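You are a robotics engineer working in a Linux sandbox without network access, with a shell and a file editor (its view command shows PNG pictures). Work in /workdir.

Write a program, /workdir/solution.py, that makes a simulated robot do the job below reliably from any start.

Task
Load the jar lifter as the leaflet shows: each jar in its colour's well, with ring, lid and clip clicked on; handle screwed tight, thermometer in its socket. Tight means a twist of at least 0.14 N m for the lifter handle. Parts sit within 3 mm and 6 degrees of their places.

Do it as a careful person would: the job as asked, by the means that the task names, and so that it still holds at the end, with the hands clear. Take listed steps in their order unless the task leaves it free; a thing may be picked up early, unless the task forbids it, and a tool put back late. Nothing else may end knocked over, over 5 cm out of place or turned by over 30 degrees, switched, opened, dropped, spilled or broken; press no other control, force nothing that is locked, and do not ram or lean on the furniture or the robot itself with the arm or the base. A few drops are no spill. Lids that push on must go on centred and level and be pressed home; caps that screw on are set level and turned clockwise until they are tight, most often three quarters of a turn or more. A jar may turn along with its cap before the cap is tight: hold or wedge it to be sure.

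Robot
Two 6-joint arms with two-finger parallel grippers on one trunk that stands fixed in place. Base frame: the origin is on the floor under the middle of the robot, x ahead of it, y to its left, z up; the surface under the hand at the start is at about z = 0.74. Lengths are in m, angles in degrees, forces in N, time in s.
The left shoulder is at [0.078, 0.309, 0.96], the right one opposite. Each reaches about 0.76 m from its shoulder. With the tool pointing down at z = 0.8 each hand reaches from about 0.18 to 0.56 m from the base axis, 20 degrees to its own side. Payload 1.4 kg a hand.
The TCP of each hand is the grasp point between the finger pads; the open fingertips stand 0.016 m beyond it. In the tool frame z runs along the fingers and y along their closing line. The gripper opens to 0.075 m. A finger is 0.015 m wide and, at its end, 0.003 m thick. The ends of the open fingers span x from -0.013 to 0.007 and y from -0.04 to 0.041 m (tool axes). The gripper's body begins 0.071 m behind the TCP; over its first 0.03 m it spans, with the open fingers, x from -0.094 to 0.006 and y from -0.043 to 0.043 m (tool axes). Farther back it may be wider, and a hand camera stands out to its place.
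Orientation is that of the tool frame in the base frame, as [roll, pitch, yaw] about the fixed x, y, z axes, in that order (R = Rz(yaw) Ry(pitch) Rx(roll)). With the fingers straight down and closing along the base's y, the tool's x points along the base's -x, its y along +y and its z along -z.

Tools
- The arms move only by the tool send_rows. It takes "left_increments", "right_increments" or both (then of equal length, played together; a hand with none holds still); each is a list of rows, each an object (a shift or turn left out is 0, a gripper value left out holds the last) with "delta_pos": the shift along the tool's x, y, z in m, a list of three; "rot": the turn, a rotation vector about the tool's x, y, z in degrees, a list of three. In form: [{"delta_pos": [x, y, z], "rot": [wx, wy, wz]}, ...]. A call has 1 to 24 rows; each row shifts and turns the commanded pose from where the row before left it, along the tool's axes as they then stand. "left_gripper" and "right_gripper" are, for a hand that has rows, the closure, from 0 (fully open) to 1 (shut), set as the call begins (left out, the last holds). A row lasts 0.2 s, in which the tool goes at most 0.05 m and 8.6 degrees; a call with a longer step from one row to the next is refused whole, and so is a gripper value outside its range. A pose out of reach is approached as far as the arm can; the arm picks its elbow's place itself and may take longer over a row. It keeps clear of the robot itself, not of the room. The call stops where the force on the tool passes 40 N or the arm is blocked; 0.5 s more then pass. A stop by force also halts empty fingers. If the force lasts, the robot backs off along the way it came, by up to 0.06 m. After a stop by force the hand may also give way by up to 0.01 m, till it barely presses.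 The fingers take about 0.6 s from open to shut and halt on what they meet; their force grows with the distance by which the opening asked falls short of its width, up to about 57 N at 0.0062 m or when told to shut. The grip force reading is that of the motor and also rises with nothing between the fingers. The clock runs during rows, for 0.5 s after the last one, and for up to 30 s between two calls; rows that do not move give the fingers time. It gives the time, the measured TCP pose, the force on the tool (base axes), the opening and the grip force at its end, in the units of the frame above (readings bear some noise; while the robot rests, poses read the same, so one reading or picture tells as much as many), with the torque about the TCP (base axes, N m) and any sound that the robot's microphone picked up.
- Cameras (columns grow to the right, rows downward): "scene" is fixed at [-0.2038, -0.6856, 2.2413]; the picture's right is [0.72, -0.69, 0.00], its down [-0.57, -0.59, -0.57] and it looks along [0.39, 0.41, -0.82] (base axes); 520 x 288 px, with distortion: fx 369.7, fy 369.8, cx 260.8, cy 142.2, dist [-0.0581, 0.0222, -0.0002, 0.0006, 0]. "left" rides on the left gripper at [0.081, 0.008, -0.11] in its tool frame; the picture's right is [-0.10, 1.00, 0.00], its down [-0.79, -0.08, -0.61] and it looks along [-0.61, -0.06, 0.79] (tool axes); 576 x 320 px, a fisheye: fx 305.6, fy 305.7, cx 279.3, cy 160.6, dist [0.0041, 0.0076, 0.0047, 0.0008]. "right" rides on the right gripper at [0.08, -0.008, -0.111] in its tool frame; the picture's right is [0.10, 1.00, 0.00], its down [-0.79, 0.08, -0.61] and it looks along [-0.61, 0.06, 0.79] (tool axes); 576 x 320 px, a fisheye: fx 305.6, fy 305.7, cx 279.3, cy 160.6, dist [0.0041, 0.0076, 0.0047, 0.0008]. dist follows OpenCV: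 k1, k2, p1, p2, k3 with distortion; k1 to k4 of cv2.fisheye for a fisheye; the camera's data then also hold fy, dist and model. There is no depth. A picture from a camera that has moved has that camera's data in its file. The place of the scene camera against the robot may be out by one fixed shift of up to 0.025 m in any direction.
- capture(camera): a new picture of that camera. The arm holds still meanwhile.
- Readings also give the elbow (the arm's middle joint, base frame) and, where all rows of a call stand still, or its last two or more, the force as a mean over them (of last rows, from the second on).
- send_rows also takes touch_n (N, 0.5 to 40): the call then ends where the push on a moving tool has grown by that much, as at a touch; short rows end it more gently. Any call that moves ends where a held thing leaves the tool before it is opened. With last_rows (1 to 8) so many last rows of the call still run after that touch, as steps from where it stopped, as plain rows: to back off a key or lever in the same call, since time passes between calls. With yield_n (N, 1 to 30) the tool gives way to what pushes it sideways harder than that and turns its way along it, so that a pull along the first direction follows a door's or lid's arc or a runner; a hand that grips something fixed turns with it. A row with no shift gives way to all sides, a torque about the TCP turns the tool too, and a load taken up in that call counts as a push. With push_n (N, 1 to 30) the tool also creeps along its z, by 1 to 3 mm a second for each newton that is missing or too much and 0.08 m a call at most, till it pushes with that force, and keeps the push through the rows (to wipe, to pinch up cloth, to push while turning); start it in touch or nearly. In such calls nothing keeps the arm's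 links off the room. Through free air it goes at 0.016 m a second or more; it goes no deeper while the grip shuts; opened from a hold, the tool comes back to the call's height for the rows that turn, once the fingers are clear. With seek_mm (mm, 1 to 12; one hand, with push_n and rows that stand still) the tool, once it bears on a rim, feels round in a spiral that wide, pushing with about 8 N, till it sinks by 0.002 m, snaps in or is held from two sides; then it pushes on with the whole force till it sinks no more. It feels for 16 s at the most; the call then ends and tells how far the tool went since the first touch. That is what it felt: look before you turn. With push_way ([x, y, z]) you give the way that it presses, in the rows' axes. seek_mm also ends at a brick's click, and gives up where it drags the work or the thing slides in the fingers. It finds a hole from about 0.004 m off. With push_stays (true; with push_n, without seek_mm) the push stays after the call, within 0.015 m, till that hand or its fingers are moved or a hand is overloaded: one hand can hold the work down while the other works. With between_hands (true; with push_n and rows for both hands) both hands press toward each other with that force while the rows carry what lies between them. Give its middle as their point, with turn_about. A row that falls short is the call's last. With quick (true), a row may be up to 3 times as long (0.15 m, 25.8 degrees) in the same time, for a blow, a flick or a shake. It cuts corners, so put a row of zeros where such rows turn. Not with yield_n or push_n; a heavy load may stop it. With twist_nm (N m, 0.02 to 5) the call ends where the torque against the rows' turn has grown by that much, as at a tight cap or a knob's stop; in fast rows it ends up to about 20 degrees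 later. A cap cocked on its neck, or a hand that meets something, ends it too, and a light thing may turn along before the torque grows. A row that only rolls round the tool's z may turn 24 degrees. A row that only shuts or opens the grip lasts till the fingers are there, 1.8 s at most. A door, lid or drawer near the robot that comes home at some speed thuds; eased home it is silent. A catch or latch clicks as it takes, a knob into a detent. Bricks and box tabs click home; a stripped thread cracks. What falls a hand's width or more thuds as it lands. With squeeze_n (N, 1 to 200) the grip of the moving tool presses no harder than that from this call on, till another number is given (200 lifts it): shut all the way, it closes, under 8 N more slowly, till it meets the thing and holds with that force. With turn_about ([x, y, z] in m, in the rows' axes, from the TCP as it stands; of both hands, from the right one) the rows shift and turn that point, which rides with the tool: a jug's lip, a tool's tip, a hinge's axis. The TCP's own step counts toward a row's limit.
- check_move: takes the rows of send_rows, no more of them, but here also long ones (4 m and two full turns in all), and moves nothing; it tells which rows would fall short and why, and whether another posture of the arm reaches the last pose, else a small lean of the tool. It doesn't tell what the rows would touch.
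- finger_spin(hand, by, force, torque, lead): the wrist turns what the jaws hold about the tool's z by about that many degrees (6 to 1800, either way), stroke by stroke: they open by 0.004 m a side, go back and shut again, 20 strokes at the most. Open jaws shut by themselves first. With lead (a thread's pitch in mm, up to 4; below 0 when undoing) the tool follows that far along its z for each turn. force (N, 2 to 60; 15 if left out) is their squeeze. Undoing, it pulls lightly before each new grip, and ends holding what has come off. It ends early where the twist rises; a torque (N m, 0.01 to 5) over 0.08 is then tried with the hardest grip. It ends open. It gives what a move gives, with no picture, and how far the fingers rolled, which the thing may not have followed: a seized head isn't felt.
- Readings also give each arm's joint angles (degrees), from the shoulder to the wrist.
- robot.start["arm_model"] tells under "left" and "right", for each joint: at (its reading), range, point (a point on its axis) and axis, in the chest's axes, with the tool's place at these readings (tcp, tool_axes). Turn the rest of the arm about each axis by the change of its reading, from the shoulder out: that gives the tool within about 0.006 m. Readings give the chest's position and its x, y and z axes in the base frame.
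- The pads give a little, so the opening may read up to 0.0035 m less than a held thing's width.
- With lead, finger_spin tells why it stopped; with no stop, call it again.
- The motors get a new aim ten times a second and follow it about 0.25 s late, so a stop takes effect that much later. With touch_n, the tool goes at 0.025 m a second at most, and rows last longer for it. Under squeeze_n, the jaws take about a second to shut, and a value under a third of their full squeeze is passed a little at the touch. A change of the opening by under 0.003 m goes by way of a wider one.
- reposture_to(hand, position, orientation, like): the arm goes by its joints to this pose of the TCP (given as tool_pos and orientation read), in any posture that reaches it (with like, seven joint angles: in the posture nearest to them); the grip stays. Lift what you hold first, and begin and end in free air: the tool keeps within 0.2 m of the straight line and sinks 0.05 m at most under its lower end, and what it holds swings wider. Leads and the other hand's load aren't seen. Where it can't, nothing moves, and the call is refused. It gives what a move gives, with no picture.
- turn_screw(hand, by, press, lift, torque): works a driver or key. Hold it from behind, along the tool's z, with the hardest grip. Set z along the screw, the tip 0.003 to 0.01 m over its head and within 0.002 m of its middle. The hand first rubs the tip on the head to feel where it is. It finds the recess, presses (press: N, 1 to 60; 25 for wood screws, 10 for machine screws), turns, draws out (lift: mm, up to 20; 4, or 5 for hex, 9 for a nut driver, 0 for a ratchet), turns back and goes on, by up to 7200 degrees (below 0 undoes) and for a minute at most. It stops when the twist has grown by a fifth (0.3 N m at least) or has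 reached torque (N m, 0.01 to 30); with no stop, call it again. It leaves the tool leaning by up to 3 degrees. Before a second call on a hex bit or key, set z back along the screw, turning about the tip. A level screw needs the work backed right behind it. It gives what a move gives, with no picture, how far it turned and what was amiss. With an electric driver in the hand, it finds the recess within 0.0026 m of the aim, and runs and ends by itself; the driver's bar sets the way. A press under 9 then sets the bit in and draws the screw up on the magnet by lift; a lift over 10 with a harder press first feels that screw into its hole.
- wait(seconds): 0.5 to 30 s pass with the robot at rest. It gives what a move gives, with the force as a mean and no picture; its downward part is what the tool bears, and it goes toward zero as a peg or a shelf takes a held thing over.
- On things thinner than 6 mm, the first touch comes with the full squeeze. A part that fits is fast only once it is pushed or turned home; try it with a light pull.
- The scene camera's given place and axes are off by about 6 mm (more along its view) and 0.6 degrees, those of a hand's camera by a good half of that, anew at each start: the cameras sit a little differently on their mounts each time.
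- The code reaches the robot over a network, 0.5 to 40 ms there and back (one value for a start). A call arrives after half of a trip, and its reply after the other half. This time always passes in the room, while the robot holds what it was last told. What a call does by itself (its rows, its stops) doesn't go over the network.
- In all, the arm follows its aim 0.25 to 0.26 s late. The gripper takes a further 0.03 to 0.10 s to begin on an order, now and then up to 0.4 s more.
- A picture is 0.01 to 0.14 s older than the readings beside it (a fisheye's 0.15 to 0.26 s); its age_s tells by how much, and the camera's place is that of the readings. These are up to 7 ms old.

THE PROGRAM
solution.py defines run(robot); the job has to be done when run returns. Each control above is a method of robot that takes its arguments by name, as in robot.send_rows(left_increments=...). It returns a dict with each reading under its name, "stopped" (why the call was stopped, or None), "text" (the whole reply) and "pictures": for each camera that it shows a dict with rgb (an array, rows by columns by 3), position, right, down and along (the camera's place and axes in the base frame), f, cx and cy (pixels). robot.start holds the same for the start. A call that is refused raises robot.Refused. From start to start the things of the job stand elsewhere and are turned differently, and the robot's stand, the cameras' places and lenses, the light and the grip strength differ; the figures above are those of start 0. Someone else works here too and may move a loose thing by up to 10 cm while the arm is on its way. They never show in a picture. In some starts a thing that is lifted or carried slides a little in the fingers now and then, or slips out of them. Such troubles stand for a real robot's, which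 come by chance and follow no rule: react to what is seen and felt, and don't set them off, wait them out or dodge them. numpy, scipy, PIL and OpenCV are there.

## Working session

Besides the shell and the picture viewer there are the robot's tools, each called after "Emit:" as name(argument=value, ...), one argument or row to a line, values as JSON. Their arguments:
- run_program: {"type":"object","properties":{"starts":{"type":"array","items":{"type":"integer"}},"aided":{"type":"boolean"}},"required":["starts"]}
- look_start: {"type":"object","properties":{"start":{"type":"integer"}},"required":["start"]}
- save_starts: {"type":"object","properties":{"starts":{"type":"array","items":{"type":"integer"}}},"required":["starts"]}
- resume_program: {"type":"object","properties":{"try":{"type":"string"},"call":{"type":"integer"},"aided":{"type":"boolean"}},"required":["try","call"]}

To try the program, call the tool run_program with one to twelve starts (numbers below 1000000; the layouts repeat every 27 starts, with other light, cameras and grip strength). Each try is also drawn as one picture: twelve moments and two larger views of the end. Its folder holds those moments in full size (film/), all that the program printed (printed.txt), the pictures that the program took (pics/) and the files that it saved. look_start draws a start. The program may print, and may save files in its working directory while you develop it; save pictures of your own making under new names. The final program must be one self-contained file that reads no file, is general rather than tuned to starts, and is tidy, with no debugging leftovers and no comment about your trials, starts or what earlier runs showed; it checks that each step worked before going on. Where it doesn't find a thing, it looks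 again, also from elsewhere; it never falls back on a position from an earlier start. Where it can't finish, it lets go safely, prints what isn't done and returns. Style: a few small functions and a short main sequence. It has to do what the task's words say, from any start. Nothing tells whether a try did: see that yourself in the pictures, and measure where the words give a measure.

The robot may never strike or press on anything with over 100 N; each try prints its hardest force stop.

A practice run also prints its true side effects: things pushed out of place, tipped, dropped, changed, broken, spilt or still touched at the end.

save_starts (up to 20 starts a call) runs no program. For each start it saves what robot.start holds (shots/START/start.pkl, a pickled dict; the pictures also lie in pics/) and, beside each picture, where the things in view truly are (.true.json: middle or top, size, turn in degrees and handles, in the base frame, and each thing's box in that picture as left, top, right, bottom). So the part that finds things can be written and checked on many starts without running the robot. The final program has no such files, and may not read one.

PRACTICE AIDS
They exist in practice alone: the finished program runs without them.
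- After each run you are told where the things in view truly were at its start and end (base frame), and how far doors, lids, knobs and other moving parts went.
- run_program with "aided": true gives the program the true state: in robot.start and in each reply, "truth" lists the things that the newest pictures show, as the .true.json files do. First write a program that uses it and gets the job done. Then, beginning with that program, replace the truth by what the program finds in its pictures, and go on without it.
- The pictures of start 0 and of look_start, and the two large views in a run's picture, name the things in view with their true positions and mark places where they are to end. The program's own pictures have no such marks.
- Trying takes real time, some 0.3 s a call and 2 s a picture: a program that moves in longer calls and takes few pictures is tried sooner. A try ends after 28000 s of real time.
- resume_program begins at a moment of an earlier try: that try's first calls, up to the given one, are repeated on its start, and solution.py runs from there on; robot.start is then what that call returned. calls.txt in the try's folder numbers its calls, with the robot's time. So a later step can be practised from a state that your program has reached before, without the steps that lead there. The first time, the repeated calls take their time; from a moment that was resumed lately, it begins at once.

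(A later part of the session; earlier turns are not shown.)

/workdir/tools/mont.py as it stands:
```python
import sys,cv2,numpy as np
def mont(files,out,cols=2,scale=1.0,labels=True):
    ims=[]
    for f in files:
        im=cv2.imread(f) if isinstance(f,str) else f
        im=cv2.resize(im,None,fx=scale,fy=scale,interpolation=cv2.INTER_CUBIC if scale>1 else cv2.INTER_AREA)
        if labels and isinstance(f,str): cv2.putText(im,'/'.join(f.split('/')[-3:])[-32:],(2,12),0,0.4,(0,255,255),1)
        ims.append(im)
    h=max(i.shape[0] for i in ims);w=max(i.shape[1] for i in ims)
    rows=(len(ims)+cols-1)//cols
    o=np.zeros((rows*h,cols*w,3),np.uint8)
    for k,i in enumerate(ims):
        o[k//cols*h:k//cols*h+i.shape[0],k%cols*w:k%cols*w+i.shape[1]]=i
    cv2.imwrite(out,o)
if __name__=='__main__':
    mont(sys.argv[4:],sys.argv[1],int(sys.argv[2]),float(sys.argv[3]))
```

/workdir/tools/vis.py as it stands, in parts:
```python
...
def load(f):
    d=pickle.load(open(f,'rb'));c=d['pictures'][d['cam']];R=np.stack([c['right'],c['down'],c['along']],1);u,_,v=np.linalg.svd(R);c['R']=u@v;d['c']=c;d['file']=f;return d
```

Emit:
run_program(
  starts=[1008,1009,1010,1011,1012,1013,1014,1015,1016,1017,1018,1019],
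  aided=false,
)

```text
start 1008: the program ran to its end; ended at 2247 s after 1167 calls; force stops 0; side effects: none; picture: runs/036_start1008/film.png
truly, at the start (base frame, m): jar lifter middle [0.445, 0.046, 0.761], turned -92.0 degrees; bottled plum jar middle [0.369, 0.21, 0.781], turned 85.0 degrees; rubber ring middle [0.338, -0.137, 0.762], turned -94.0 degrees; bottling lid middle [0.453, -0.145, 0.747], turned -99.0 degrees; bottled apricot jar middle [0.576, 0.236, 0.781], turned -143.0 degrees; rubber ring middle [0.332, -0.222, 0.762], turned -94.0 degrees; bottling lid middle [0.647, 0.123, 0.747], turned 143.0 degrees; bottled gooseberry jar middle [0.525, 0.394, 0.781], turned -105.0 degrees; rubber ring middle [0.326, -0.308, 0.762], turned -94.0 degrees; bottling lid middle [0.457, -0.337, 0.747], turned 119.0 degrees; bottling thermometer middle [0.788, -0.135, 0.752], turned -36.0 degrees; spring clip middle [0.409, 0.386, 0.759], turned -23.0 degrees; spring clip middle [0.472, 0.21, 0.759], turned -97.0 degrees; spring clip middle [0.627, 0.34, 0.759], turned 99.0 degrees; lifter handle middle [0.355, -0.383, 0.756], turned 50.0 degrees; ring board middle [0.332, -0.222, 0.752], turned -94.0 degrees
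truly, at the end (base frame, m): jar lifter middle [0.34, 0.038, 0.761], turned -91.0 degrees; bottled plum jar middle [0.311, 0.091, 0.793], turned -125.0 degrees; rubber ring middle [0.402, 0.036, 0.826], turned -102.0 degrees; bottling lid middle [0.311, 0.091, 0.835], turned -16.0 degrees; bottled apricot jar middle [0.307, -0.015, 0.793], turned 35.0 degrees; rubber ring middle [0.31, 0.091, 0.826], turned 3.0 degrees; bottling lid middle [0.307, -0.015, 0.835], turned -33.0 degrees; bottled gooseberry jar middle [0.402, 0.037, 0.793], turned 23.0 degrees; bottling lid middle [0.403, 0.036, 0.835], turned 141.0 degrees; bottling thermometer middle [0.262, 0.039, 0.815], turned 79.0 degrees; spring clip middle [0.311, 0.091, 0.839], turned -91.0 degrees; spring clip middle [0.402, 0.037, 0.839], turned -92.0 degrees; spring clip middle [0.307, -0.015, 0.839], turned -92.0 degrees; lifter handle middle [0.34, 0.038, 0.839], turned -151.0 degrees; ring board middle [0.331, -0.223, 0.752], turned -94.0 degrees
The lifter is loaded.

start 1009: the program ran to its end; ended at 2352 s after 1193 calls; force stops 0; side effects: none; picture: runs/036_start1009/film.png
truly, at the start (base frame, m): jar lifter middle [0.446, 0.099, 0.761], turned -90.0 degrees; bottled plum jar middle [0.23, 0.412, 0.781], turned -107.0 degrees; rubber ring middle [0.39, -0.065, 0.762], turned -86.0 degrees; bottling lid middle [0.621, 0.076, 0.747], turned 102.0 degrees; bottled apricot jar middle [0.465, 0.302, 0.781], turned 3.0 degrees; rubber ring middle [0.396, -0.151, 0.762], turned -86.0 degrees; bottling lid middle [0.463, -0.374, 0.747], turned -13.0 degrees; bottled gooseberry jar middle [0.593, 0.402, 0.781], turned -33.0 degrees; rubber ring middle [0.402, -0.237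, 0.762], turned -86.0 degrees; bottling lid middle [0.495, -0.133, 0.747], turned -55.0 degrees; bottling thermometer middle [0.606, -0.255, 0.752], turned -39.0 degrees; spring clip middle [0.254, 0.147, 0.759], turned 31.0 degrees; spring clip middle [0.537, 0.489, 0.759], turned 164.0 degrees; spring clip middle [0.554, 0.248, 0.759], turned 130.0 degrees; lifter handle middle [0.695, -0.142, 0.752], turned 0.0 degrees; ring board middle [0.396, -0.151, 0.752], turned -86.0 degrees
truly, at the end (base frame, m): jar lifter middle [0.381, 0.095, 0.761], turned -89.0 degrees; bottled plum jar middle [0.349, 0.148, 0.793], turned -6.0 degrees; rubber ring middle [0.443, 0.094, 0.826], turned -24.0 degrees; bottling lid middle [0.35, 0.148, 0.835], turned 91.0 degrees; bottled apricot jar middle [0.352, 0.042, 0.793], turned -171.0 degrees; rubber ring middle [0.349, 0.148, 0.826], turned -85.0 degrees; bottling lid middle [0.444, 0.095, 0.835], turned 6.0 degrees; bottled gooseberry jar middle [0.443, 0.095, 0.793], turned -110.0 degrees; rubber ring middle [0.351, 0.042, 0.826], turned -50.0 degrees; bottling lid middle [0.352, 0.041, 0.835], turned -6.0 degrees; bottling thermometer middle [0.303, 0.093, 0.815], turned 146.0 degrees; spring clip middle [0.352, 0.042, 0.839], turned 91.0 degrees; spring clip middle [0.349, 0.148, 0.839], turned 91.0 degrees; spring clip middle [0.443, 0.095, 0.839], turned 91.0 degrees; lifter handle middle [0.381, 0.095, 0.839], turned -174.0 degrees
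Setback: the gooseberry jar slipped out
The lifter is loaded.

start 1010: the program ran to its end; ended at 2206 s after 1156 calls; force stops 0; side effects: none; picture: runs/036_start1010/film.png
truly, at the start (base frame, m): jar lifter middle [0.463, -0.008, 0.761], turned -90.0 degrees; bottled plum jar middle [0.52, 0.386, 0.781], turned 37.0 degrees; rubber ring middle [0.321, -0.178, 0.762], turned -80.0 degrees; bottling lid middle [0.574, -0.375, 0.747], turned 110.0 degrees; bottled apricot jar middle [0.502, 0.229, 0.781], turned -156.0 degrees; rubber ring middle [0.337, -0.263, 0.762], turned -80.0 degrees; bottling lid middle [0.663, -0.32, 0.747], turned -8.0 degrees; bottled gooseberry jar middle [0.613, 0.186, 0.781], turned -1.0 degrees; rubber ring middle [0.352, -0.347, 0.762], turned -80.0 degrees; bottling lid middle [0.486, -0.436, 0.747], turned 75.0 degrees; bottling thermometer middle [0.51, -0.226, 0.752], turned -136.0 degrees; spring clip middle [0.668, 0.113, 0.759], turned -41.0 degrees; spring clip middle [0.392, 0.152, 0.759], turned -29.0 degrees; spring clip middle [0.65, 0.298, 0.759], turned 7.0 degrees; lifter handle middle [0.656, -0.003, 0.752], turned 156.0 degrees; ring board middle [0.337, -0.263, 0.752], turned -80.0 degrees
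truly, at the end (base frame, m): jar lifter middle [0.328, 0.01, 0.761], turned -87.0 degrees; bottled plum jar middle [0.295, 0.061, 0.793], turned -9.0 degrees; rubber ring middle [0.296, 0.062, 0.826], turned 133.0 degrees; bottling lid middle [0.3, -0.044, 0.835], turned -175.0 degrees; bottled apricot jar middle [0.299, -0.045, 0.793], turned 152.0 degrees; rubber ring middle [0.299, -0.045, 0.826], turned -163.0 degrees; bottling lid middle [0.295, 0.062, 0.835], turned -150.0 degrees; bottled gooseberry jar middle [0.39, 0.015, 0.793], turned 133.0 degrees; bottling lid middle [0.39, 0.015, 0.835], turned 113.0 degrees; bottling thermometer middle [0.25, 0.006, 0.815], turned -104.0 degrees; spring clip middle [0.295, 0.061, 0.839], turned -87.0 degrees; spring clip middle [0.39, 0.015, 0.839], turned 93.0 degrees; spring clip middle [0.299, -0.045, 0.839], turned -88.0 degrees; lifter handle middle [0.328, 0.01, 0.839], turned 105.0 degrees; ring board middle [0.336, -0.263, 0.752], turned -80.0 degrees
The lifter is loaded.

start 1011: the program ran to its end; ended at 2238 s after 1165 calls; force stops 0; side effects: none; picture: runs/036_start1011/film.png
truly, at the start (base frame, m): jar lifter middle [0.447, -0.091, 0.761], turned -94.0 degrees; bottled plum jar middle [0.42, 0.188, 0.781], turned 82.0 degrees; rubber ring middle [0.47, -0.267, 0.762], turned -98.0 degrees; bottling lid middle [0.286, -0.506, 0.747], turned 78.0 degrees; bottled apricot jar middle [0.601, -0.082, 0.781], turned -179.0 degrees; rubber ring middle [0.459, -0.352, 0.762], turned -98.0 degrees; bottling lid middle [0.717, -0.331, 0.747], turned -137.0 degrees; bottled gooseberry jar middle [0.59, 0.356, 0.781], turned 143.0 degrees; rubber ring middle [0.447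, -0.437, 0.762], turned -98.0 degrees; bottling lid middle [0.576, -0.556, 0.747], turned -77.0 degrees; bottling thermometer middle [0.505, -0.569, 0.759], turned -83.0 degrees; spring clip middle [0.595, 0.082, 0.759], turned 143.0 degrees; spring clip middle [0.427, 0.087, 0.759], turned 40.0 degrees; spring clip middle [0.496, 0.28, 0.759], turned 177.0 degrees; lifter handle middle [0.586, -0.481, 0.752], turned -143.0 degrees; ring board middle [0.459, -0.352, 0.752], turned -98.0 degrees
truly, at the end (base frame, m): jar lifter middle [0.322, -0.026, 0.761], turned -99.0 degrees; bottled plum jar middle [0.299, 0.031, 0.793], turned 84.0 degrees; rubber ring middle [0.283, -0.073, 0.826], turned -37.0 degrees; bottling lid middle [0.384, -0.035, 0.835], turned 116.0 degrees; bottled apricot jar middle [0.284, -0.074, 0.793], turned -134.0 degrees; rubber ring middle [0.3, 0.031, 0.826], turned -86.0 degrees; bottling lid middle [0.3, 0.031, 0.835], turned -8.0 degrees; bottled gooseberry jar middle [0.384, -0.034, 0.793], turned 63.0 degrees; rubber ring middle [0.384, -0.034, 0.826], turned -40.0 degrees; bottling lid middle [0.284, -0.073, 0.835], turned 10.0 degrees; bottling thermometer middle [0.245, -0.015, 0.815], turned 24.0 degrees; spring clip middle [0.284, -0.074, 0.839], turned 82.0 degrees; spring clip middle [0.384, -0.034, 0.839], turned 80.0 degrees; spring clip middle [0.299, 0.031, 0.839], turned 82.0 degrees; lifter handle middle [0.322, -0.026, 0.839], turned 169.0 degrees; ring board middle [0.457, -0.352, 0.752], turned -98.0 degrees
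The lifter is loaded.

start 1012: the program ran to its end; ended at 2303 s after 1118 calls; force stops 0; side effects: none; picture: runs/036_start1012/film.png
truly, at the start (base frame, m): jar lifter middle [0.456, -0.039, 0.761], turned -92.0 degrees; bottled plum jar middle [0.61, 0.195, 0.781], turned 177.0 degrees; rubber ring middle [0.344, -0.225, 0.762], turned -92.0 degrees; bottling lid middle [0.747, -0.317, 0.747], turned -73.0 degrees; bottled apricot jar middle [0.662, 0.097, 0.781], turned -154.0 degrees; rubber ring middle [0.34, -0.311, 0.762], turned -92.0 degrees; bottling lid middle [0.608, -0.028, 0.747], turned -16.0 degrees; bottled gooseberry jar middle [0.294, 0.194, 0.781], turned 169.0 degrees; rubber ring middle [0.337, -0.397, 0.762], turned -92.0 degrees; bottling lid middle [0.576, -0.387, 0.747], turned 162.0 degrees; bottling thermometer middle [0.55, -0.26, 0.752], turned -61.0 degrees; spring clip middle [0.439, 0.156, 0.759], turned -143.0 degrees; spring clip middle [0.521, 0.205, 0.759], turned -109.0 degrees; spring clip middle [0.464, 0.362, 0.759], turned 166.0 degrees; lifter handle middle [0.562, -0.18, 0.752], turned -42.0 degrees; ring board middle [0.34, -0.311, 0.752], turned -92.0 degrees
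truly, at the end (base frame, m): jar lifter middle [0.358, -0.033, 0.761], turned -105.0 degrees; bottled plum jar middle [0.343, 0.027, 0.793], turned 129.0 degrees; rubber ring middle [0.313, -0.077, 0.826], turned -89.0 degrees; bottling lid middle [0.314, -0.078, 0.835], turned -65.0 degrees; bottled apricot jar middle [0.313, -0.077, 0.793], turned 43.0 degrees; rubber ring middle [0.343, 0.026, 0.826], turned 66.0 degrees; bottling lid middle [0.343, 0.026, 0.835], turned -45.0 degrees; bottled gooseberry jar middle [0.418, -0.05, 0.793], turned -91.0 degrees; rubber ring middle [0.418, -0.05, 0.826], turned -100.0 degrees; bottling lid middle [0.418, -0.05, 0.835], turned -140.0 degrees; bottling thermometer middle [0.283, -0.012, 0.815], turned 57.0 degrees; spring clip middle [0.343, 0.027, 0.839], turned -106.0 degrees; spring clip middle [0.418, -0.05, 0.839], turned -105.0 degrees; spring clip middle [0.313, -0.077, 0.839], turned 74.0 degrees; lifter handle middle [0.358, -0.033, 0.839], turned 98.0 degrees; ring board middle [0.34, -0.311, 0.752], turned -92.0 degrees
Setback: the lifter is not where it was
The lifter is loaded.

start 1013: the program ran to its end; ended at 2274 s after 1145 calls; force stops 0; side effects: none; picture: runs/036_start1013/film.png
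truly, at the start (base frame, m): jar lifter middle [0.446, 0.011, 0.761], turned -92.0 degrees; bottled plum jar middle [0.595, 0.316, 0.781], turned -178.0 degrees; rubber ring middle [0.435, -0.169, 0.762], turned -90.0 degrees; bottling lid middle [0.719, -0.304, 0.747], turned -32.0 degrees; bottled apricot jar middle [0.303, 0.251, 0.781], turned -95.0 degrees; rubber ring middle [0.435, -0.255, 0.762], turned -90.0 degrees; bottling lid middle [0.275, -0.081, 0.747], turned 61.0 degrees; bottled gooseberry jar middle [0.623, 0.211, 0.781], turned -29.0 degrees; rubber ring middle [0.435, -0.341, 0.762], turned -90.0 degrees; bottling lid middle [0.57, -0.362, 0.747], turned -63.0 degrees; bottling thermometer middle [0.537, -0.169, 0.752], turned 0.0 degrees; spring clip middle [0.676, -0.083, 0.759], turned 33.0 degrees; spring clip middle [0.43, 0.189, 0.759], turned 0.0 degrees; spring clip middle [0.494, 0.436, 0.759], turned -180.0 degrees; lifter handle middle [0.669, 0.008, 0.758], turned -116.0 degrees; ring board middle [0.435, -0.255, 0.752], turned -90.0 degrees
truly, at the end (base frame, m): jar lifter middle [0.367, 0.025, 0.761], turned -92.0 degrees; bottled plum jar middle [0.339, 0.079, 0.793], turned 122.0 degrees; rubber ring middle [0.334, -0.028, 0.826], turned 107.0 degrees; bottling lid middle [0.334, -0.029, 0.835], turned 26.0 degrees; bottled apricot jar middle [0.334, -0.028, 0.793], turned -122.0 degrees; rubber ring middle [0.339, 0.078, 0.826], turned 132.0 degrees; bottling lid middle [0.339, 0.078, 0.835], turned -134.0 degrees; bottled gooseberry jar middle [0.429, 0.023, 0.793], turned 109.0 degrees; rubber ring middle [0.429, 0.023, 0.826], turned -81.0 degrees; bottling lid middle [0.429, 0.023, 0.835], turned -43.0 degrees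; bottling thermometer middle [0.289, 0.028, 0.815], turned 149.0 degrees; spring clip middle [0.334, -0.028, 0.839], turned 89.0 degrees; spring clip middle [0.339, 0.079, 0.839], turned -92.0 degrees; spring clip middle [0.429, 0.023, 0.839], turned 86.0 degrees; lifter handle middle [0.367, 0.025, 0.839], turned 150.0 degrees; ring board middle [0.434, -0.256, 0.752], turned -90.0 degrees
Setback: the handle has moved under the fingers
The lifter is loaded.

start 1014: the program ran to its end; ended at 2674 s after 1372 calls; force stops 0; side effects: none; picture: runs/036_start1014/film.png
truly, at the start (base frame, m): jar lifter middle [0.46, 0.1, 0.761], turned -90.0 degrees; bottled plum jar middle [0.501, 0.289, 0.781], turned 142.0 degrees; rubber ring middle [0.435, -0.069, 0.762], turned -90.0 degrees; bottling lid middle [0.286, -0.128, 0.747], turned -71.0 degrees; bottled apricot jar middle [0.508, 0.553, 0.781], turned -100.0 degrees; rubber ring middle [0.435, -0.155, 0.762], turned -90.0 degrees; bottling lid middle [0.602, -0.238, 0.747], turned -92.0 degrees; bottled gooseberry jar middle [0.421, 0.421, 0.781], turned 89.0 degrees; rubber ring middle [0.435, -0.241, 0.762], turned -90.0 degrees; bottling lid middle [0.727, -0.124, 0.747], turned 67.0 degrees; bottling thermometer middle [0.651, 0.007, 0.752], turned -138.0 degrees; spring clip middle [0.605, 0.191, 0.759], turned 105.0 degrees; spring clip middle [0.302, 0.262, 0.759], turned 110.0 degrees; spring clip middle [0.556, 0.377, 0.759], turned 80.0 degrees; lifter handle middle [0.551, -0.041, 0.752], turned 119.0 degrees; ring board middle [0.435, -0.155, 0.752], turned -90.0 degrees
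truly, at the end (base frame, m): jar lifter middle [0.325, 0.056, 0.761], turned -79.0 degrees; bottled plum jar middle [0.286, 0.102, 0.793], turned -40.0 degrees; rubber ring middle [0.285, 0.102, 0.826], turned -1.0 degrees; bottling lid middle [0.388, 0.068, 0.835], turned -7.0 degrees; bottled apricot jar middle [0.305, -0.003, 0.793], turned -84.0 degrees; rubber ring middle [0.305, -0.003, 0.826], turned 118.0 degrees; bottling lid middle [0.306, -0.002, 0.835], turned -21.0 degrees; bottled gooseberry jar middle [0.387, 0.068, 0.793], turned -145.0 degrees; rubber ring middle [0.388, 0.069, 0.826], turned -60.0 degrees; bottling lid middle [0.285, 0.102, 0.835], turned 169.0 degrees; bottling thermometer middle [0.248, 0.042, 0.815], turned 5.0 degrees; spring clip middle [0.286, 0.102, 0.839], turned 101.0 degrees; spring clip middle [0.387, 0.068, 0.839], turned 101.0 degrees; spring clip middle [0.305, -0.003, 0.839], turned 101.0 degrees; lifter handle middle [0.325, 0.056, 0.839], turned -140.0 degrees
Setback: the clip won't go into its seat
The lifter is loaded.

start 1015: the program ran to its end; ended at 2348 s after 1245 calls; force stops 0; side effects: none; picture: runs/036_start1015/film.png
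truly, at the start (base frame, m): jar lifter middle [0.475, 0.126, 0.761], turned -112.0 degrees; bottled plum jar middle [0.699, 0.303, 0.781], turned 13.0 degrees; rubber ring middle [0.492, -0.093, 0.762], turned -81.0 degrees; bottling lid middle [0.362, -0.241, 0.747], turned 30.0 degrees; bottled apricot jar middle [0.555, 0.309, 0.781], turned -177.0 degrees; rubber ring middle [0.505, -0.177, 0.762], turned -81.0 degrees; bottling lid middle [0.275, 0.047, 0.747], turned 156.0 degrees; bottled gooseberry jar middle [0.331, 0.33, 0.781], turned 38.0 degrees; rubber ring middle [0.519, -0.262, 0.762], turned -81.0 degrees; bottling lid middle [0.603, -0.285, 0.747], turned -174.0 degrees; bottling thermometer middle [0.528, -0.324, 0.765], turned -4.0 degrees; spring clip middle [0.476, 0.295, 0.759], turned 27.0 degrees; spring clip middle [0.43, 0.377, 0.759], turned -139.0 degrees; spring clip middle [0.553, 0.424, 0.759], turned -78.0 degrees; lifter handle middle [0.667, -0.217, 0.752], turned 111.0 degrees; ring board middle [0.505, -0.177, 0.752], turned -81.0 degrees
truly, at the end (base frame, m): jar lifter middle [0.34, 0.029, 0.761], turned -86.0 degrees; bottled plum jar middle [0.304, 0.08, 0.793], turned -81.0 degrees; rubber ring middle [0.305, 0.08, 0.826], turned -41.0 degrees; bottling lid middle [0.304, 0.081, 0.835], turned -164.0 degrees; bottled apricot jar middle [0.312, -0.027, 0.793], turned 133.0 degrees; rubber ring middle [0.402, 0.034, 0.826], turned -68.0 degrees; bottling lid middle [0.402, 0.034, 0.835], turned 154.0 degrees; bottled gooseberry jar middle [0.402, 0.034, 0.793], turned 32.0 degrees; bottling lid middle [0.312, -0.026, 0.835], turned -116.0 degrees; bottling thermometer middle [0.262, 0.024, 0.815], turned 139.0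 degrees; spring clip middle [0.304, 0.08, 0.839], turned -85.0 degrees; spring clip middle [0.402, 0.034, 0.839], turned -87.0 degrees; spring clip middle [0.312, -0.027, 0.839], turned -85.0 degrees; lifter handle middle [0.34, 0.029, 0.839], turned 162.0 degrees
Setback: the gooseberry jar won't go into its seat
The lifter is loaded.

start 1016: the program ran to its end; ended at 2384 s after 1228 calls; force stops 0; side effects: none; picture: runs/036_start1016/film.png
truly, at the start (base frame, m): jar lifter middle [0.46, -0.1, 0.761], turned -90.0 degrees; bottled plum jar middle [0.263, -0.036, 0.781], turned -88.0 degrees; rubber ring middle [0.419, -0.317, 0.762], turned -90.0 degrees; bottling lid middle [0.516, -0.253, 0.747], turned -97.0 degrees; bottled apricot jar middle [0.452, 0.306, 0.781], turned 42.0 degrees; rubber ring middle [0.419, -0.403, 0.762], turned -90.0 degrees; bottling lid middle [0.515, -0.392, 0.747], turned 73.0 degrees; bottled gooseberry jar middle [0.369, 0.173, 0.781], turned -118.0 degrees; rubber ring middle [0.42, -0.489, 0.762], turned -90.0 degrees; bottling lid middle [0.804, -0.314, 0.747], turned 81.0 degrees; bottling thermometer middle [0.664, -0.218, 0.752], turned -114.0 degrees; spring clip middle [0.525, 0.197, 0.759], turned 19.0 degrees; spring clip middle [0.622, 0.027, 0.759], turned -91.0 degrees; spring clip middle [0.53, 0.071, 0.759], turned -25.0 degrees; lifter handle middle [0.628, -0.157, 0.752], turned 109.0 degrees; ring board middle [0.419, -0.403, 0.752], turned -90.0 degrees
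truly, at the end (base frame, m): jar lifter middle [0.385, -0.009, 0.761], turned -125.0 degrees; bottled plum jar middle [0.391, 0.052, 0.793], turned 25.0 degrees; rubber ring middle [0.435, -0.045, 0.826], turned -147.0 degrees; bottling lid middle [0.391, 0.052, 0.835], turned -6.0 degrees; bottled apricot jar middle [0.329, -0.036, 0.793], turned 20.0 degrees; rubber ring middle [0.391, 0.052, 0.826], turned -16.0 degrees; bottling lid middle [0.436, -0.046, 0.835], turned 98.0 degrees; bottled gooseberry jar middle [0.435, -0.046, 0.793], turned -49.0 degrees; rubber ring middle [0.329, -0.036, 0.826], turned 177.0 degrees; bottling lid middle [0.329, -0.035, 0.835], turned 12.0 degrees; bottling thermometer middle [0.32, 0.035, 0.815], turned 131.0 degrees; spring clip middle [0.435, -0.046, 0.839], turned 56.0 degrees; spring clip middle [0.391, 0.052, 0.839], turned -125.0 degrees; spring clip middle [0.329, -0.036, 0.839], turned -124.0 degrees; lifter handle middle [0.385, -0.009, 0.839], turned 102.0 degrees; ring board middle [0.418, -0.403, 0.752], turned -89.0 degrees
The lifter is loaded.

start 1017: the program ran to its end; ended at 2099 s after 1084 calls; force stops 0; side effects: none; picture: runs/036_start1017/film.png
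truly, at the start (base frame, m): jar lifter middle [0.455, 0.116, 0.761], turned -90.0 degrees; bottled plum jar middle [0.616, 0.191, 0.781], turned -26.0 degrees; rubber ring middle [0.425, -0.041, 0.762], turned -94.0 degrees; bottling lid middle [0.529, -0.164, 0.747], turned 117.0 degrees; bottled apricot jar middle [0.314, 0.383, 0.781], turned 30.0 degrees; rubber ring middle [0.42, -0.127, 0.762], turned -94.0 degrees; bottling lid middle [0.521, -0.294, 0.747], turned 77.0 degrees; bottled gooseberry jar middle [0.484, 0.275, 0.781], turned -90.0 degrees; rubber ring middle [0.415, -0.212, 0.762], turned -94.0 degrees; bottling lid middle [0.734, -0.248, 0.747], turned 94.0 degrees; bottling thermometer middle [0.401, -0.375, 0.752], turned 30.0 degrees; spring clip middle [0.442, 0.36, 0.759], turned 153.0 degrees; spring clip middle [0.618, 0.296, 0.759], turned -56.0 degrees; spring clip middle [0.557, 0.389, 0.759], turned 99.0 degrees; lifter handle middle [0.684, -0.002, 0.752], turned 51.0 degrees; ring board middle [0.42, -0.127, 0.752], turned -94.0 degrees
truly, at the end (base frame, m): jar lifter middle [0.304, 0.09, 0.761], turned -85.0 degrees; bottled plum jar middle [0.27, 0.14, 0.793], turned -89.0 degrees; rubber ring middle [0.277, 0.034, 0.826], turned 176.0 degrees; bottling lid middle [0.368, 0.095, 0.835], turned 127.0 degrees; bottled apricot jar middle [0.277, 0.033, 0.793], turned 5.0 degrees; rubber ring middle [0.27, 0.139, 0.826], turned -6.0 degrees; bottling lid middle [0.278, 0.033, 0.835], turned 136.0 degrees; bottled gooseberry jar middle [0.367, 0.095, 0.793], turned 57.0 degrees; rubber ring middle [0.367, 0.095, 0.826], turned -94.0 degrees; bottling lid middle [0.27, 0.139, 0.835], turned 163.0 degrees; bottling thermometer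 middle [0.226, 0.083, 0.815], turned -152.0 degrees; spring clip middle [0.367, 0.095, 0.839], turned 95.0 degrees; spring clip middle [0.27, 0.14, 0.839], turned -85.0 degrees; spring clip middle [0.277, 0.033, 0.839], turned 94.0 degrees; lifter handle middle [0.304, 0.09, 0.839], turned 165.0 degrees
The lifter is loaded.

start 1018: the program ran to its end; ended at 2541 s after 1236 calls; force stops 0; side effects: none; picture: runs/036_start1018/film.png
truly, at the start (base frame, m): jar lifter middle [0.397, -0.071, 0.761], turned 120.0 degrees; bottled plum jar middle [0.455, 0.338, 0.781], turned 86.0 degrees; rubber ring middle [0.409, -0.288, 0.762], turned -86.0 degrees; bottling lid middle [0.65, -0.425, 0.747], turned 177.0 degrees; bottled apricot jar middle [0.625, -0.045, 0.781], turned -42.0 degrees; rubber ring middle [0.415, -0.374, 0.762], turned -86.0 degrees; bottling lid middle [0.529, -0.324, 0.747], turned 17.0 degrees; bottled gooseberry jar middle [0.241, 0.129, 0.781], turned -174.0 degrees; rubber ring middle [0.421, -0.46, 0.762], turned -86.0 degrees; bottling lid middle [0.531, -0.5, 0.747], turned 149.0 degrees; bottling thermometer middle [0.272, -0.417, 0.752], turned -46.0 degrees; spring clip middle [0.56, 0.183, 0.759], turned -5.0 degrees; spring clip middle [0.36, 0.102, 0.759], turned 31.0 degrees; spring clip middle [0.352, 0.181, 0.759], turned 37.0 degrees; lifter handle middle [0.699, -0.269, 0.752], turned 11.0 degrees; ring board middle [0.415, -0.374, 0.752], turned -86.0 degrees
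truly, at the end (base frame, m): jar lifter middle [0.356, -0.063, 0.761], turned 141.0 degrees; bottled plum jar middle [0.417, -0.072, 0.793], turned 46.0 degrees; rubber ring middle [0.334, -0.005, 0.826], turned 37.0 degrees; bottling lid middle [0.318, -0.111, 0.835], turned -155.0 degrees; bottled apricot jar middle [0.334, -0.005, 0.793], turned 162.0 degrees; rubber ring middle [0.417, -0.071, 0.826], turned -49.0 degrees; bottling lid middle [0.333, -0.005, 0.835], turned 142.0 degrees; bottled gooseberry jar middle [0.318, -0.111, 0.793], turned -48.0 degrees; rubber ring middle [0.317, -0.111, 0.826], turned -70.0 degrees; bottling lid middle [0.417, -0.071, 0.835], turned -176.0 degrees; bottling thermometer middle [0.404, -0.002, 0.815], turned 143.0 degrees; spring clip middle [0.318, -0.111, 0.839], turned -39.0 degrees; spring clip middle [0.417, -0.072, 0.839], turned -39.0 degrees; spring clip middle [0.334, -0.005, 0.839], turned 141.0 degrees; lifter handle middle [0.356, -0.063, 0.839], turned 62.0 degrees; ring board middle [0.415, -0.374, 0.752], turned -86.0 degrees
Setback: the apricot jar is not where it was
The lifter is loaded.

start 1019: the program ran to its end; ended at 3656 s after 1688 calls; force stops 0; side effects: none; picture: runs/036_start1019/film.png
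truly, at the start (base frame, m): jar lifter middle [0.431, -0.006, 0.761], turned -89.0 degrees; bottled plum jar middle [0.297, 0.145, 0.781], turned -2.0 degrees; rubber ring middle [0.35, -0.194, 0.762], turned -70.0 degrees; bottling lid middle [0.694, -0.331, 0.747], turned 99.0 degrees; bottled apricot jar middle [0.558, 0.215, 0.781], turned 119.0 degrees; rubber ring middle [0.38, -0.275, 0.762], turned -70.0 degrees; bottling lid middle [0.613, 0.043, 0.747], turned 109.0 degrees; bottled gooseberry jar middle [0.394, 0.466, 0.781], turned 179.0 degrees; rubber ring middle [0.41, -0.355, 0.762], turned -70.0 degrees; bottling lid middle [0.538, -0.203, 0.747], turned 120.0 degrees; bottling thermometer middle [0.689, -0.246, 0.752], turned 124.0 degrees; spring clip middle [0.627, 0.404, 0.759], turned -151.0 degrees; spring clip middle [0.473, 0.406, 0.759], turned -123.0 degrees; spring clip middle [0.347, 0.246, 0.759], turned 139.0 degrees; lifter handle middle [0.672, -0.169, 0.752], turned -180.0 degrees; ring board middle [0.38, -0.275, 0.752], turned -70.0 degrees
truly, at the end (base frame, m): jar lifter middle [0.329, 0.0, 0.761], turned -96.0 degrees; bottled plum jar middle [0.304, 0.056, 0.793], turned 89.0 degrees; rubber ring middle [0.303, 0.055, 0.826], turned 123.0 degrees; bottling lid middle [0.293, -0.048, 0.835], turned 176.0 degrees; bottled apricot jar middle [0.293, -0.049, 0.793], turned 151.0 degrees; bottling lid middle [0.304, 0.055, 0.835], turned 73.0 degrees; bottled gooseberry jar middle [0.391, -0.006, 0.793], turned -86.0 degrees; rubber ring middle [0.391, -0.006, 0.826], turned 8.0 degrees; bottling lid middle [0.391, -0.006, 0.835], turned 132.0 degrees; bottling thermometer middle [0.252, 0.009, 0.815], turned -144.0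 degrees; spring clip middle [0.304, 0.056, 0.839], turned 84.0 degrees; spring clip middle [0.293, -0.049, 0.839], turned 84.0 degrees; spring clip middle [0.391, -0.006, 0.839], turned 83.0 degrees; lifter handle middle [0.329, 0.0, 0.839], turned -157.0 degrees; ring board middle [0.378, -0.275, 0.752], turned -70.0 degrees
Setback: no handle is to be seen
Setback: no handle is to be seen
Setback: no handle is to be seen
Setback: the ring doesn't sit right
The lifter is loaded.
```

```bash
cd /workdir; ls runs/036_start1019/pics | head -4; ls runs/036_start1019/film; python3 - <<'E'
import glob,json,numpy as np
from PIL import Image,ImageDraw
import cv2
J={1008:(.307,-.015),1010:(.39,.015),1015:(.312,-.027),1019:(.293,-.049)}
out=Image.new('RGB',(1200,600))
for c,(s,xy) in enumerate(J.items()):
    F=sorted(glob.glob(f'runs/036_start{s}/pics/*.json'),key=lambda f:int(f.split('/')[-1].split('_')[0]))[-45:]
    R=[]
    for f in F:
        d=json.load(open(f));v=np.array([*xy,.826])-d['position'];p=np.array([d['right'],d['down'],d['along']])@v
        a=np.arctan2(np.hypot(*p[:2]),p[2]);u=p[:2]/np.hypot(*p[:2])*a*d['f']+[d['cx'],d['cy']]
        if 70<u[0]<500 and 60<u[1]<230: R.append((abs(v[2])/np.linalg.norm(v)+np.linalg.norm(v),f,u))
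    R.sort(key=lambda r:r[0])
    for r,(_,f,u) in enumerate([R[0],R[len(R)//2]]):
        im=Image.open(f[:-4]+'png').crop((u[0]-75,u[1]-75,u[0]+75,u[1]+75)).rotate(180).resize((300,300),Image.LANCZOS)
        ImageDraw.Draw(im).text((3,3),'%d %s'%(s,f.split('/')[-1]),fill='yellow');out.paste(im,(300*c,300*r))
out.save('view/a.png')
E
```

```text
000_left.json
000_left.png
000_right.json
000_right.png
00_0s.png
01_65s.png
02_182s.png
03_302s.png
04_496s.png
05_780s.png
06_1229s.png
07_1527s.png
08_1889s.png
09_2326s.png
10_3178s.png
11_3656s.png
```

View /workdir/view/a.png

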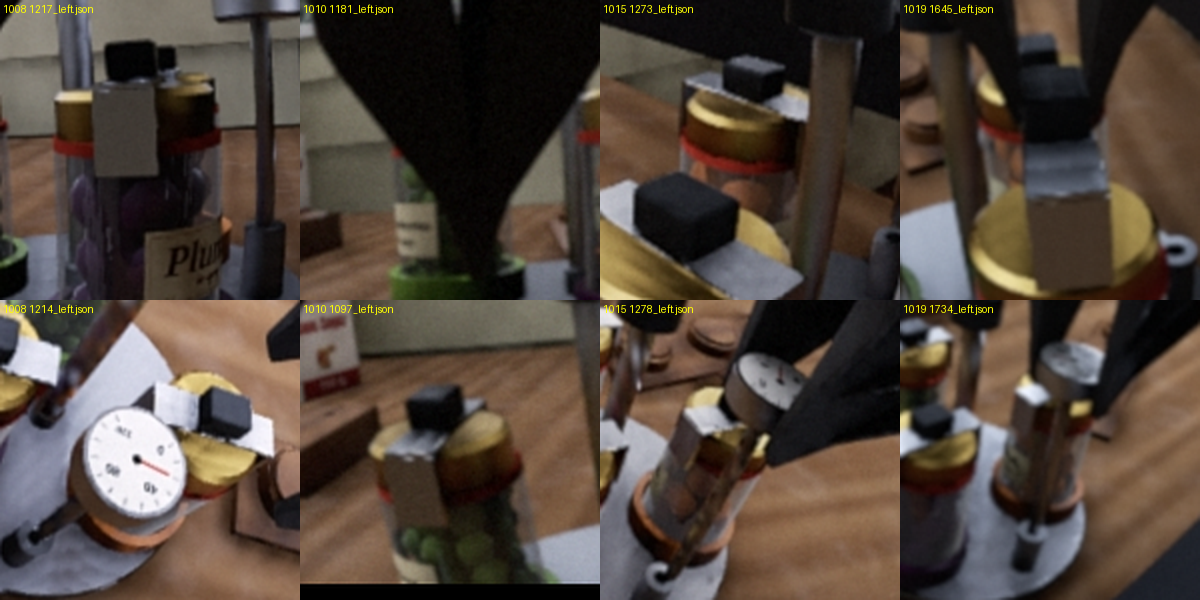

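View /workdir/runs/036_start1019/film.png

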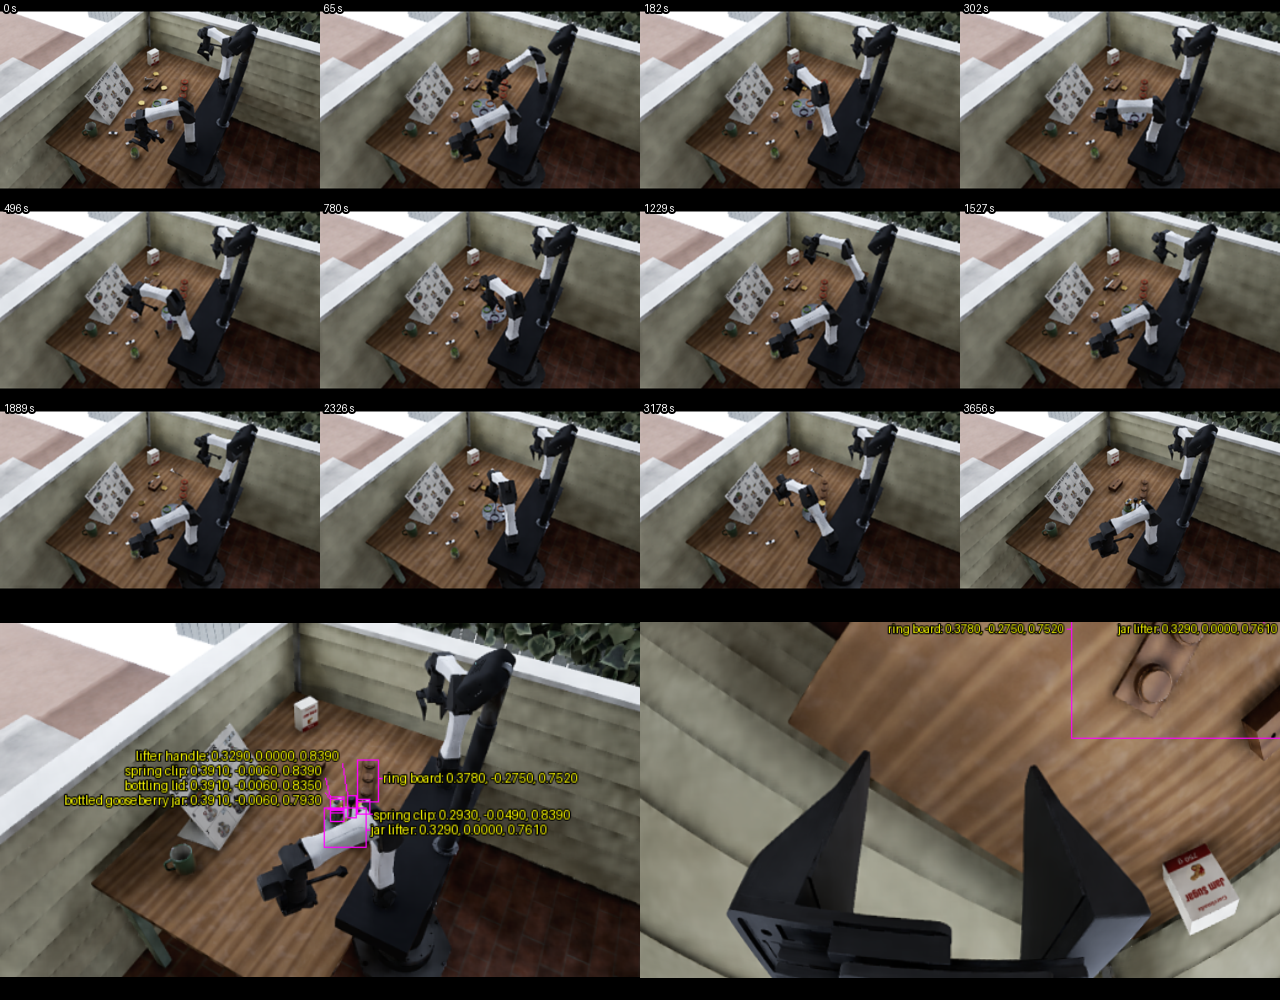

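```bash
cd /workdir; cat > tools/crop.py <<'E'
# crop.py RUN x y z first last [half] : crops round a point from the run's pictures
import glob,json,sys,numpy as np
from PIL import Image,ImageDraw
run=sys.argv[1];P=np.array(sys.argv[2:5],float)/1000+[0,0,.74];a,b=map(int,sys.argv[5:7]);h=int(sys.argv[7]) if len(sys.argv)>7 else 75
num=lambda f:int(f.split('/')[-1].split('_')[0])
R=[]
for f in sorted(glob.glob(f'/workdir/runs/{run}/pics/*t.json'),key=num):
    if not a<=num(f)<=b: continue
    d=json.load(open(f));v=P-d['position'];p=np.array([d['right'],d['down'],d['along']])@v
    an=np.arctan2(np.hypot(*p[:2]),p[2]);u=p[:2]/np.hypot(*p[:2])*an*d['f']+[d['cx'],d['cy']]
    if 10<u[0]<566 and 10<u[1]<310: R.append((f,u,np.linalg.norm(v)))
R=R[:12];out=Image.new('RGB',(1200,300*((len(R)+3)//4)))
for i,(f,u,d) in enumerate(R):
    im=Image.open(f[:-4]+'png').crop((u[0]-h,u[1]-h,u[0]+h,u[1]+h)).rotate(180).resize((300,300),Image.LANCZOS)
    ImageDraw.Draw(im).text((3,3),'%s %.2f'%(f.split('/')[-1][:-5],d),fill='yellow');out.paste(im,(300*(i%4),300*(i//4)))
out.save('/workdir/view/a.png')
E
ls runs/036_start1019/pics/*.png | xargs -n1 basename | sort -n | head -190 | sed 's/_left.png/L/;s/_right.png/R/' | tr '\n' ' '; python3 tools/crop.py 036_start1019 672 -169 12 36 110 70; cat tools/core.py
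```

```text
000L 000R 000_scene.png 005L 009L 011L 014L 016L 019L 021L 028R 031R 033R 036R 038R 041R 048L 052L 054L 058L 060L 063L 070R 072R 076R 078R 081R 088L 090L 093L 096L 098L 104R 107R 109R 111R 117L 120L 124L 152L 154L 158L 160L 162L 168R 170R 173R 175R 178R 184L 186L 189L 192L 194L 200R 202R 204R 206R 208R 212R 214R 217R 220R 223R 225R 231L 233L 236L 238L 240L 246R 248R 250R 252R 254R 258R 260R 263R 266R 268R 272R 282L 284L 287L 289L 291L 296R 299R 301R 303R 305R 311L 313L 315L 317L 319L 325R 327R 330R 332R 334R 339L 342L 344L 346L 348L 353R 355R 357R 359R 362R 371L 373L 376L 379L 381L 386R 388R 391R 393R 395R 401L 404L 406L 408L 413R 415R 418R 420R 426L 428L 431L 433L 436L 441R 443R 447R 449R 451R 460L 462L 465L 467L 470L 475R 477R 480R 482R 484R 490L 492L 494L 496L 498L 503R 505R 507R 509R 511R 515R 517R 523R 528R 531R 553L 555L 559L 561L 563L 568R 570R 573R 575R 577R 583L 585L 588L 590L 592L 597R 599R 602R 604R 607R 609R 611R 615R 617R 619R 625L import glob,sys,os,pickle,time
os.environ['OMP_NUM_THREADS']=os.environ['OPENBLAS_NUM_THREADS']='1'
sys.path.insert(0,'/workdir/tools')
from mont import mont
for _f in sorted(glob.glob('/workdir/src/[a-y]_*.py')): exec(compile(open(_f).read(),_f,'exec'))
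cv2.setNumThreads(1)
np.set_printoptions(precision=2,suppress=True,linewidth=200)
exec(open('/workdir/exp/dev.py').read())
def draw(m,w=None,zoom=320,text=''):
    px=m.pixels(m.points)[0]
    if len(px)==0: return np.zeros((zoom,zoom,3),'u1')
    c=(px.min(0)+px.max(0))/2;w=w or max(np.ptp(px,axis=0).max()*1.15+10,40);s=zoom/w
    im=cv2.warpAffine(m.picture.data['rgb'][...,::-1].copy(),np.array([[-s,0,zoom/2+s*c[0]],[0,-s,zoom/2+s*c[1]]]),(zoom,zoom),flags=cv2.INTER_CUBIC)
    g=m.trust*np.exp(-m.miss**2/2) if hasattr(m,'miss') and len(m.miss)==len(px) else np.zeros(len(px))
    for p,k in zip(px,g): cv2.circle(im,tuple(np.round((zoom/2-s*(p-c))*16).astype(int)),14,(0,255,0) if k>.5 else (255,0,0),-1,cv2.LINE_AA,4)
    cv2.putText(im,'%s e%.2f c%.2f s%.2f z%.1f'%(text,m.edge,m.colour,m.seen,size(m.z)),(2,12),0,0.42,(0,255,255),1)
    return im

class Dummy:
    start=pickle.load(open('/workdir/shots/0/start.pkl','rb'))
def thaw(f):
    d=pickle.load(gzip.open(f))
    if 'all' in d: w=unfreeze(d,Dummy)
    else:
        w=World();A=[Arm(Dummy,w,s) for s in SHOULDER]
        for t in d['things']: t['kind']+=' jar'*(t['kind']+' jar' in JARS)
        w.things=w.things[1:]+[Thing(w,t['kind']) for t in d['things'][2:]];O=[w]+w.arms+w.things
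        for a,v in zip(A,d['arms']): vars(a).update(v);a.held=O[v['held']] if v['held'] else None;a.body.solids=gripper(round(a.opening))
        for t,v in zip(w.things,d['things']): vars(t).update(v);t.base=O[v['base']]
        w.state,w.cov=d['state'],d['cov'];w.lifter=next(t for t in w.things if t.kind=='lifter')
    a=w.arms[d['cam']=='right'];return w,a,Picture(d['pic'],a),d['truth']
def snap(run,n): return thaw('/workdir/runs/%s/snap%04d.pkl'%(run,n))
def snaps(run): return sorted(int(f[-8:-4]) for f in glob.glob('/workdir/runs/%s/snap*.pkl'%run))
```

View /workdir/view/a.png

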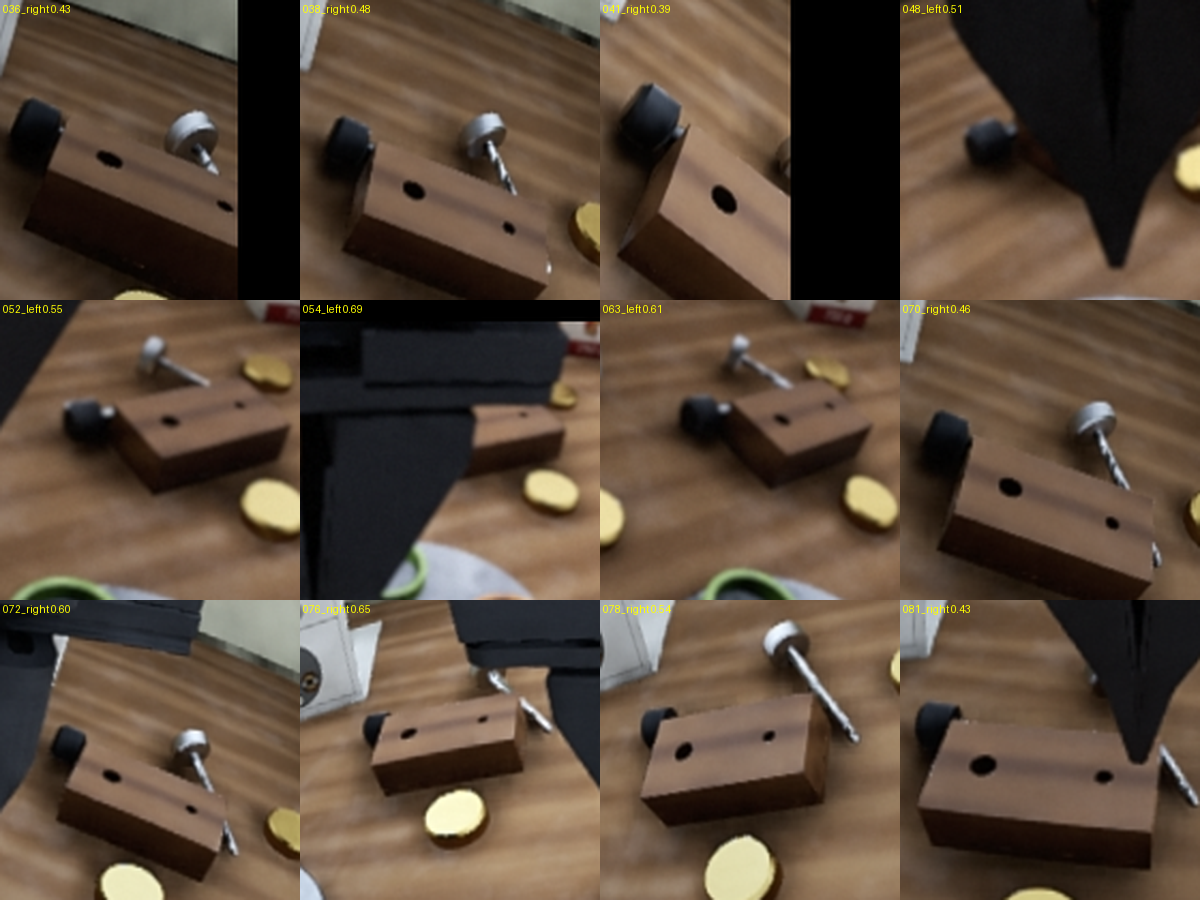

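```bash
cd /workdir; for r in 030_start101 035_start182; do grep -E "(find|FIND) (handle|thermo|block)|> (rake|pick|uncover)" runs/$r/log.txt | head -14 | cut -c1-110; echo; done; echo "first-survey misses:"; grep -E "^\[[0-9]{2,3}\] find .* F " runs/03[0-5]_start*/log.txt | awk -F'[][]' '$2<150' | cut -c6-70 | head -30; python3 tools/crop.py 036_start1019 672 -169 12 212 272 90
```

```text
[63] find block T 0.73 err[-11.8 -2.2 -0.0] at[624 -192 19] t0/0.0 y-90
[63] find handle F 0.41 
[63] find thermometer T 0.64 err[-8.9 -6.3 -0.2] at[689 -246 12] t82/82.6 y124
[88] find handle F 0.51 
[115] FIND handle T 0.55 err[-11.0 -7.3 3.1] at[672 -169 12] t86/86.0 y-180
[122] FIND handle F 0.50 
[188] find block T 0.70 err[-9.4 -2.6 -0.0] at[624 -192 19] t0/0.0 y-90
[188] find handle F 0.43 
[188] find thermometer T 0.65 err[-9.9 -5.2 0.5] at[689 -246 12] t82/84.5 y124
[213] FIND handle T 0.53 err[-4.6 -3.7 -3.1] at[672 -169 12] t86/83.3 y-180
[220] FIND handle F 0.41 
[220] > uncover handle
[220] > rake block
[283] find block T 0.74 err[-11.0 -3.8 -0.0] at[598 -193 19] t0/0.0 y-96

[64] find block T 0.78 err[-7.8 -1.8 -0.0] at[624 -192 19] t0/0.0 y-90
[64] find handle F 0.42 
[64] find thermometer T 0.62 err[-8.8 -4.4 1.6] at[689 -246 12] t82/83.9 y124
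[89] find handle T 0.53 err[-8.7 -3.3 3.9] at[672 -169 12] t86/89.3 y-180
[155] find block T 0.75 [616 -195 0]
[155] find handle T 0.58 err[-10.7 -2.4 1.0] at[672 -169 12] t86/86.6 y-180
[155] find thermometer T 0.64 err[-8.4 -4.0 2.5] at[689 -246 12] t82/84.9 y124
[155] > uncover handle
[155] > rake block
[208] find block T 0.77 err[-8.8 -3.8 -0.0] at[596 -195 19] t0/0.0 y-91
[208] find handle T 0.68 err[-9.9 -3.9 0.6] at[672 -169 12] t86/86.1 y-180
[208] find thermometer T 0.66 err[-8.4 -5.5 0.0] at[689 -246 12] t82/82.1 y124
[208] > pick handle <R w14 lean-84 c3.2> 0
[232] > pick handle <R w32 lean49 c1.6> 2

first-survey misses:
030_start101/log.txt:[63] find handle F 0.41 
030_start101/log.txt:[88] find handle F 0.51 
031_start117/log.txt:[65] find thermometer F 0.45 
032_start134/log.txt:[63] find thermometer F 0.48 
032_start144/log.txt:[65] find thermometer F 0.44 
033_start144/log.txt:[65] find thermometer F 0.39 
034_start144/log.txt:[65] find thermometer F 0.40 
035_start182/log.txt:[64] find handle F 0.42 
```

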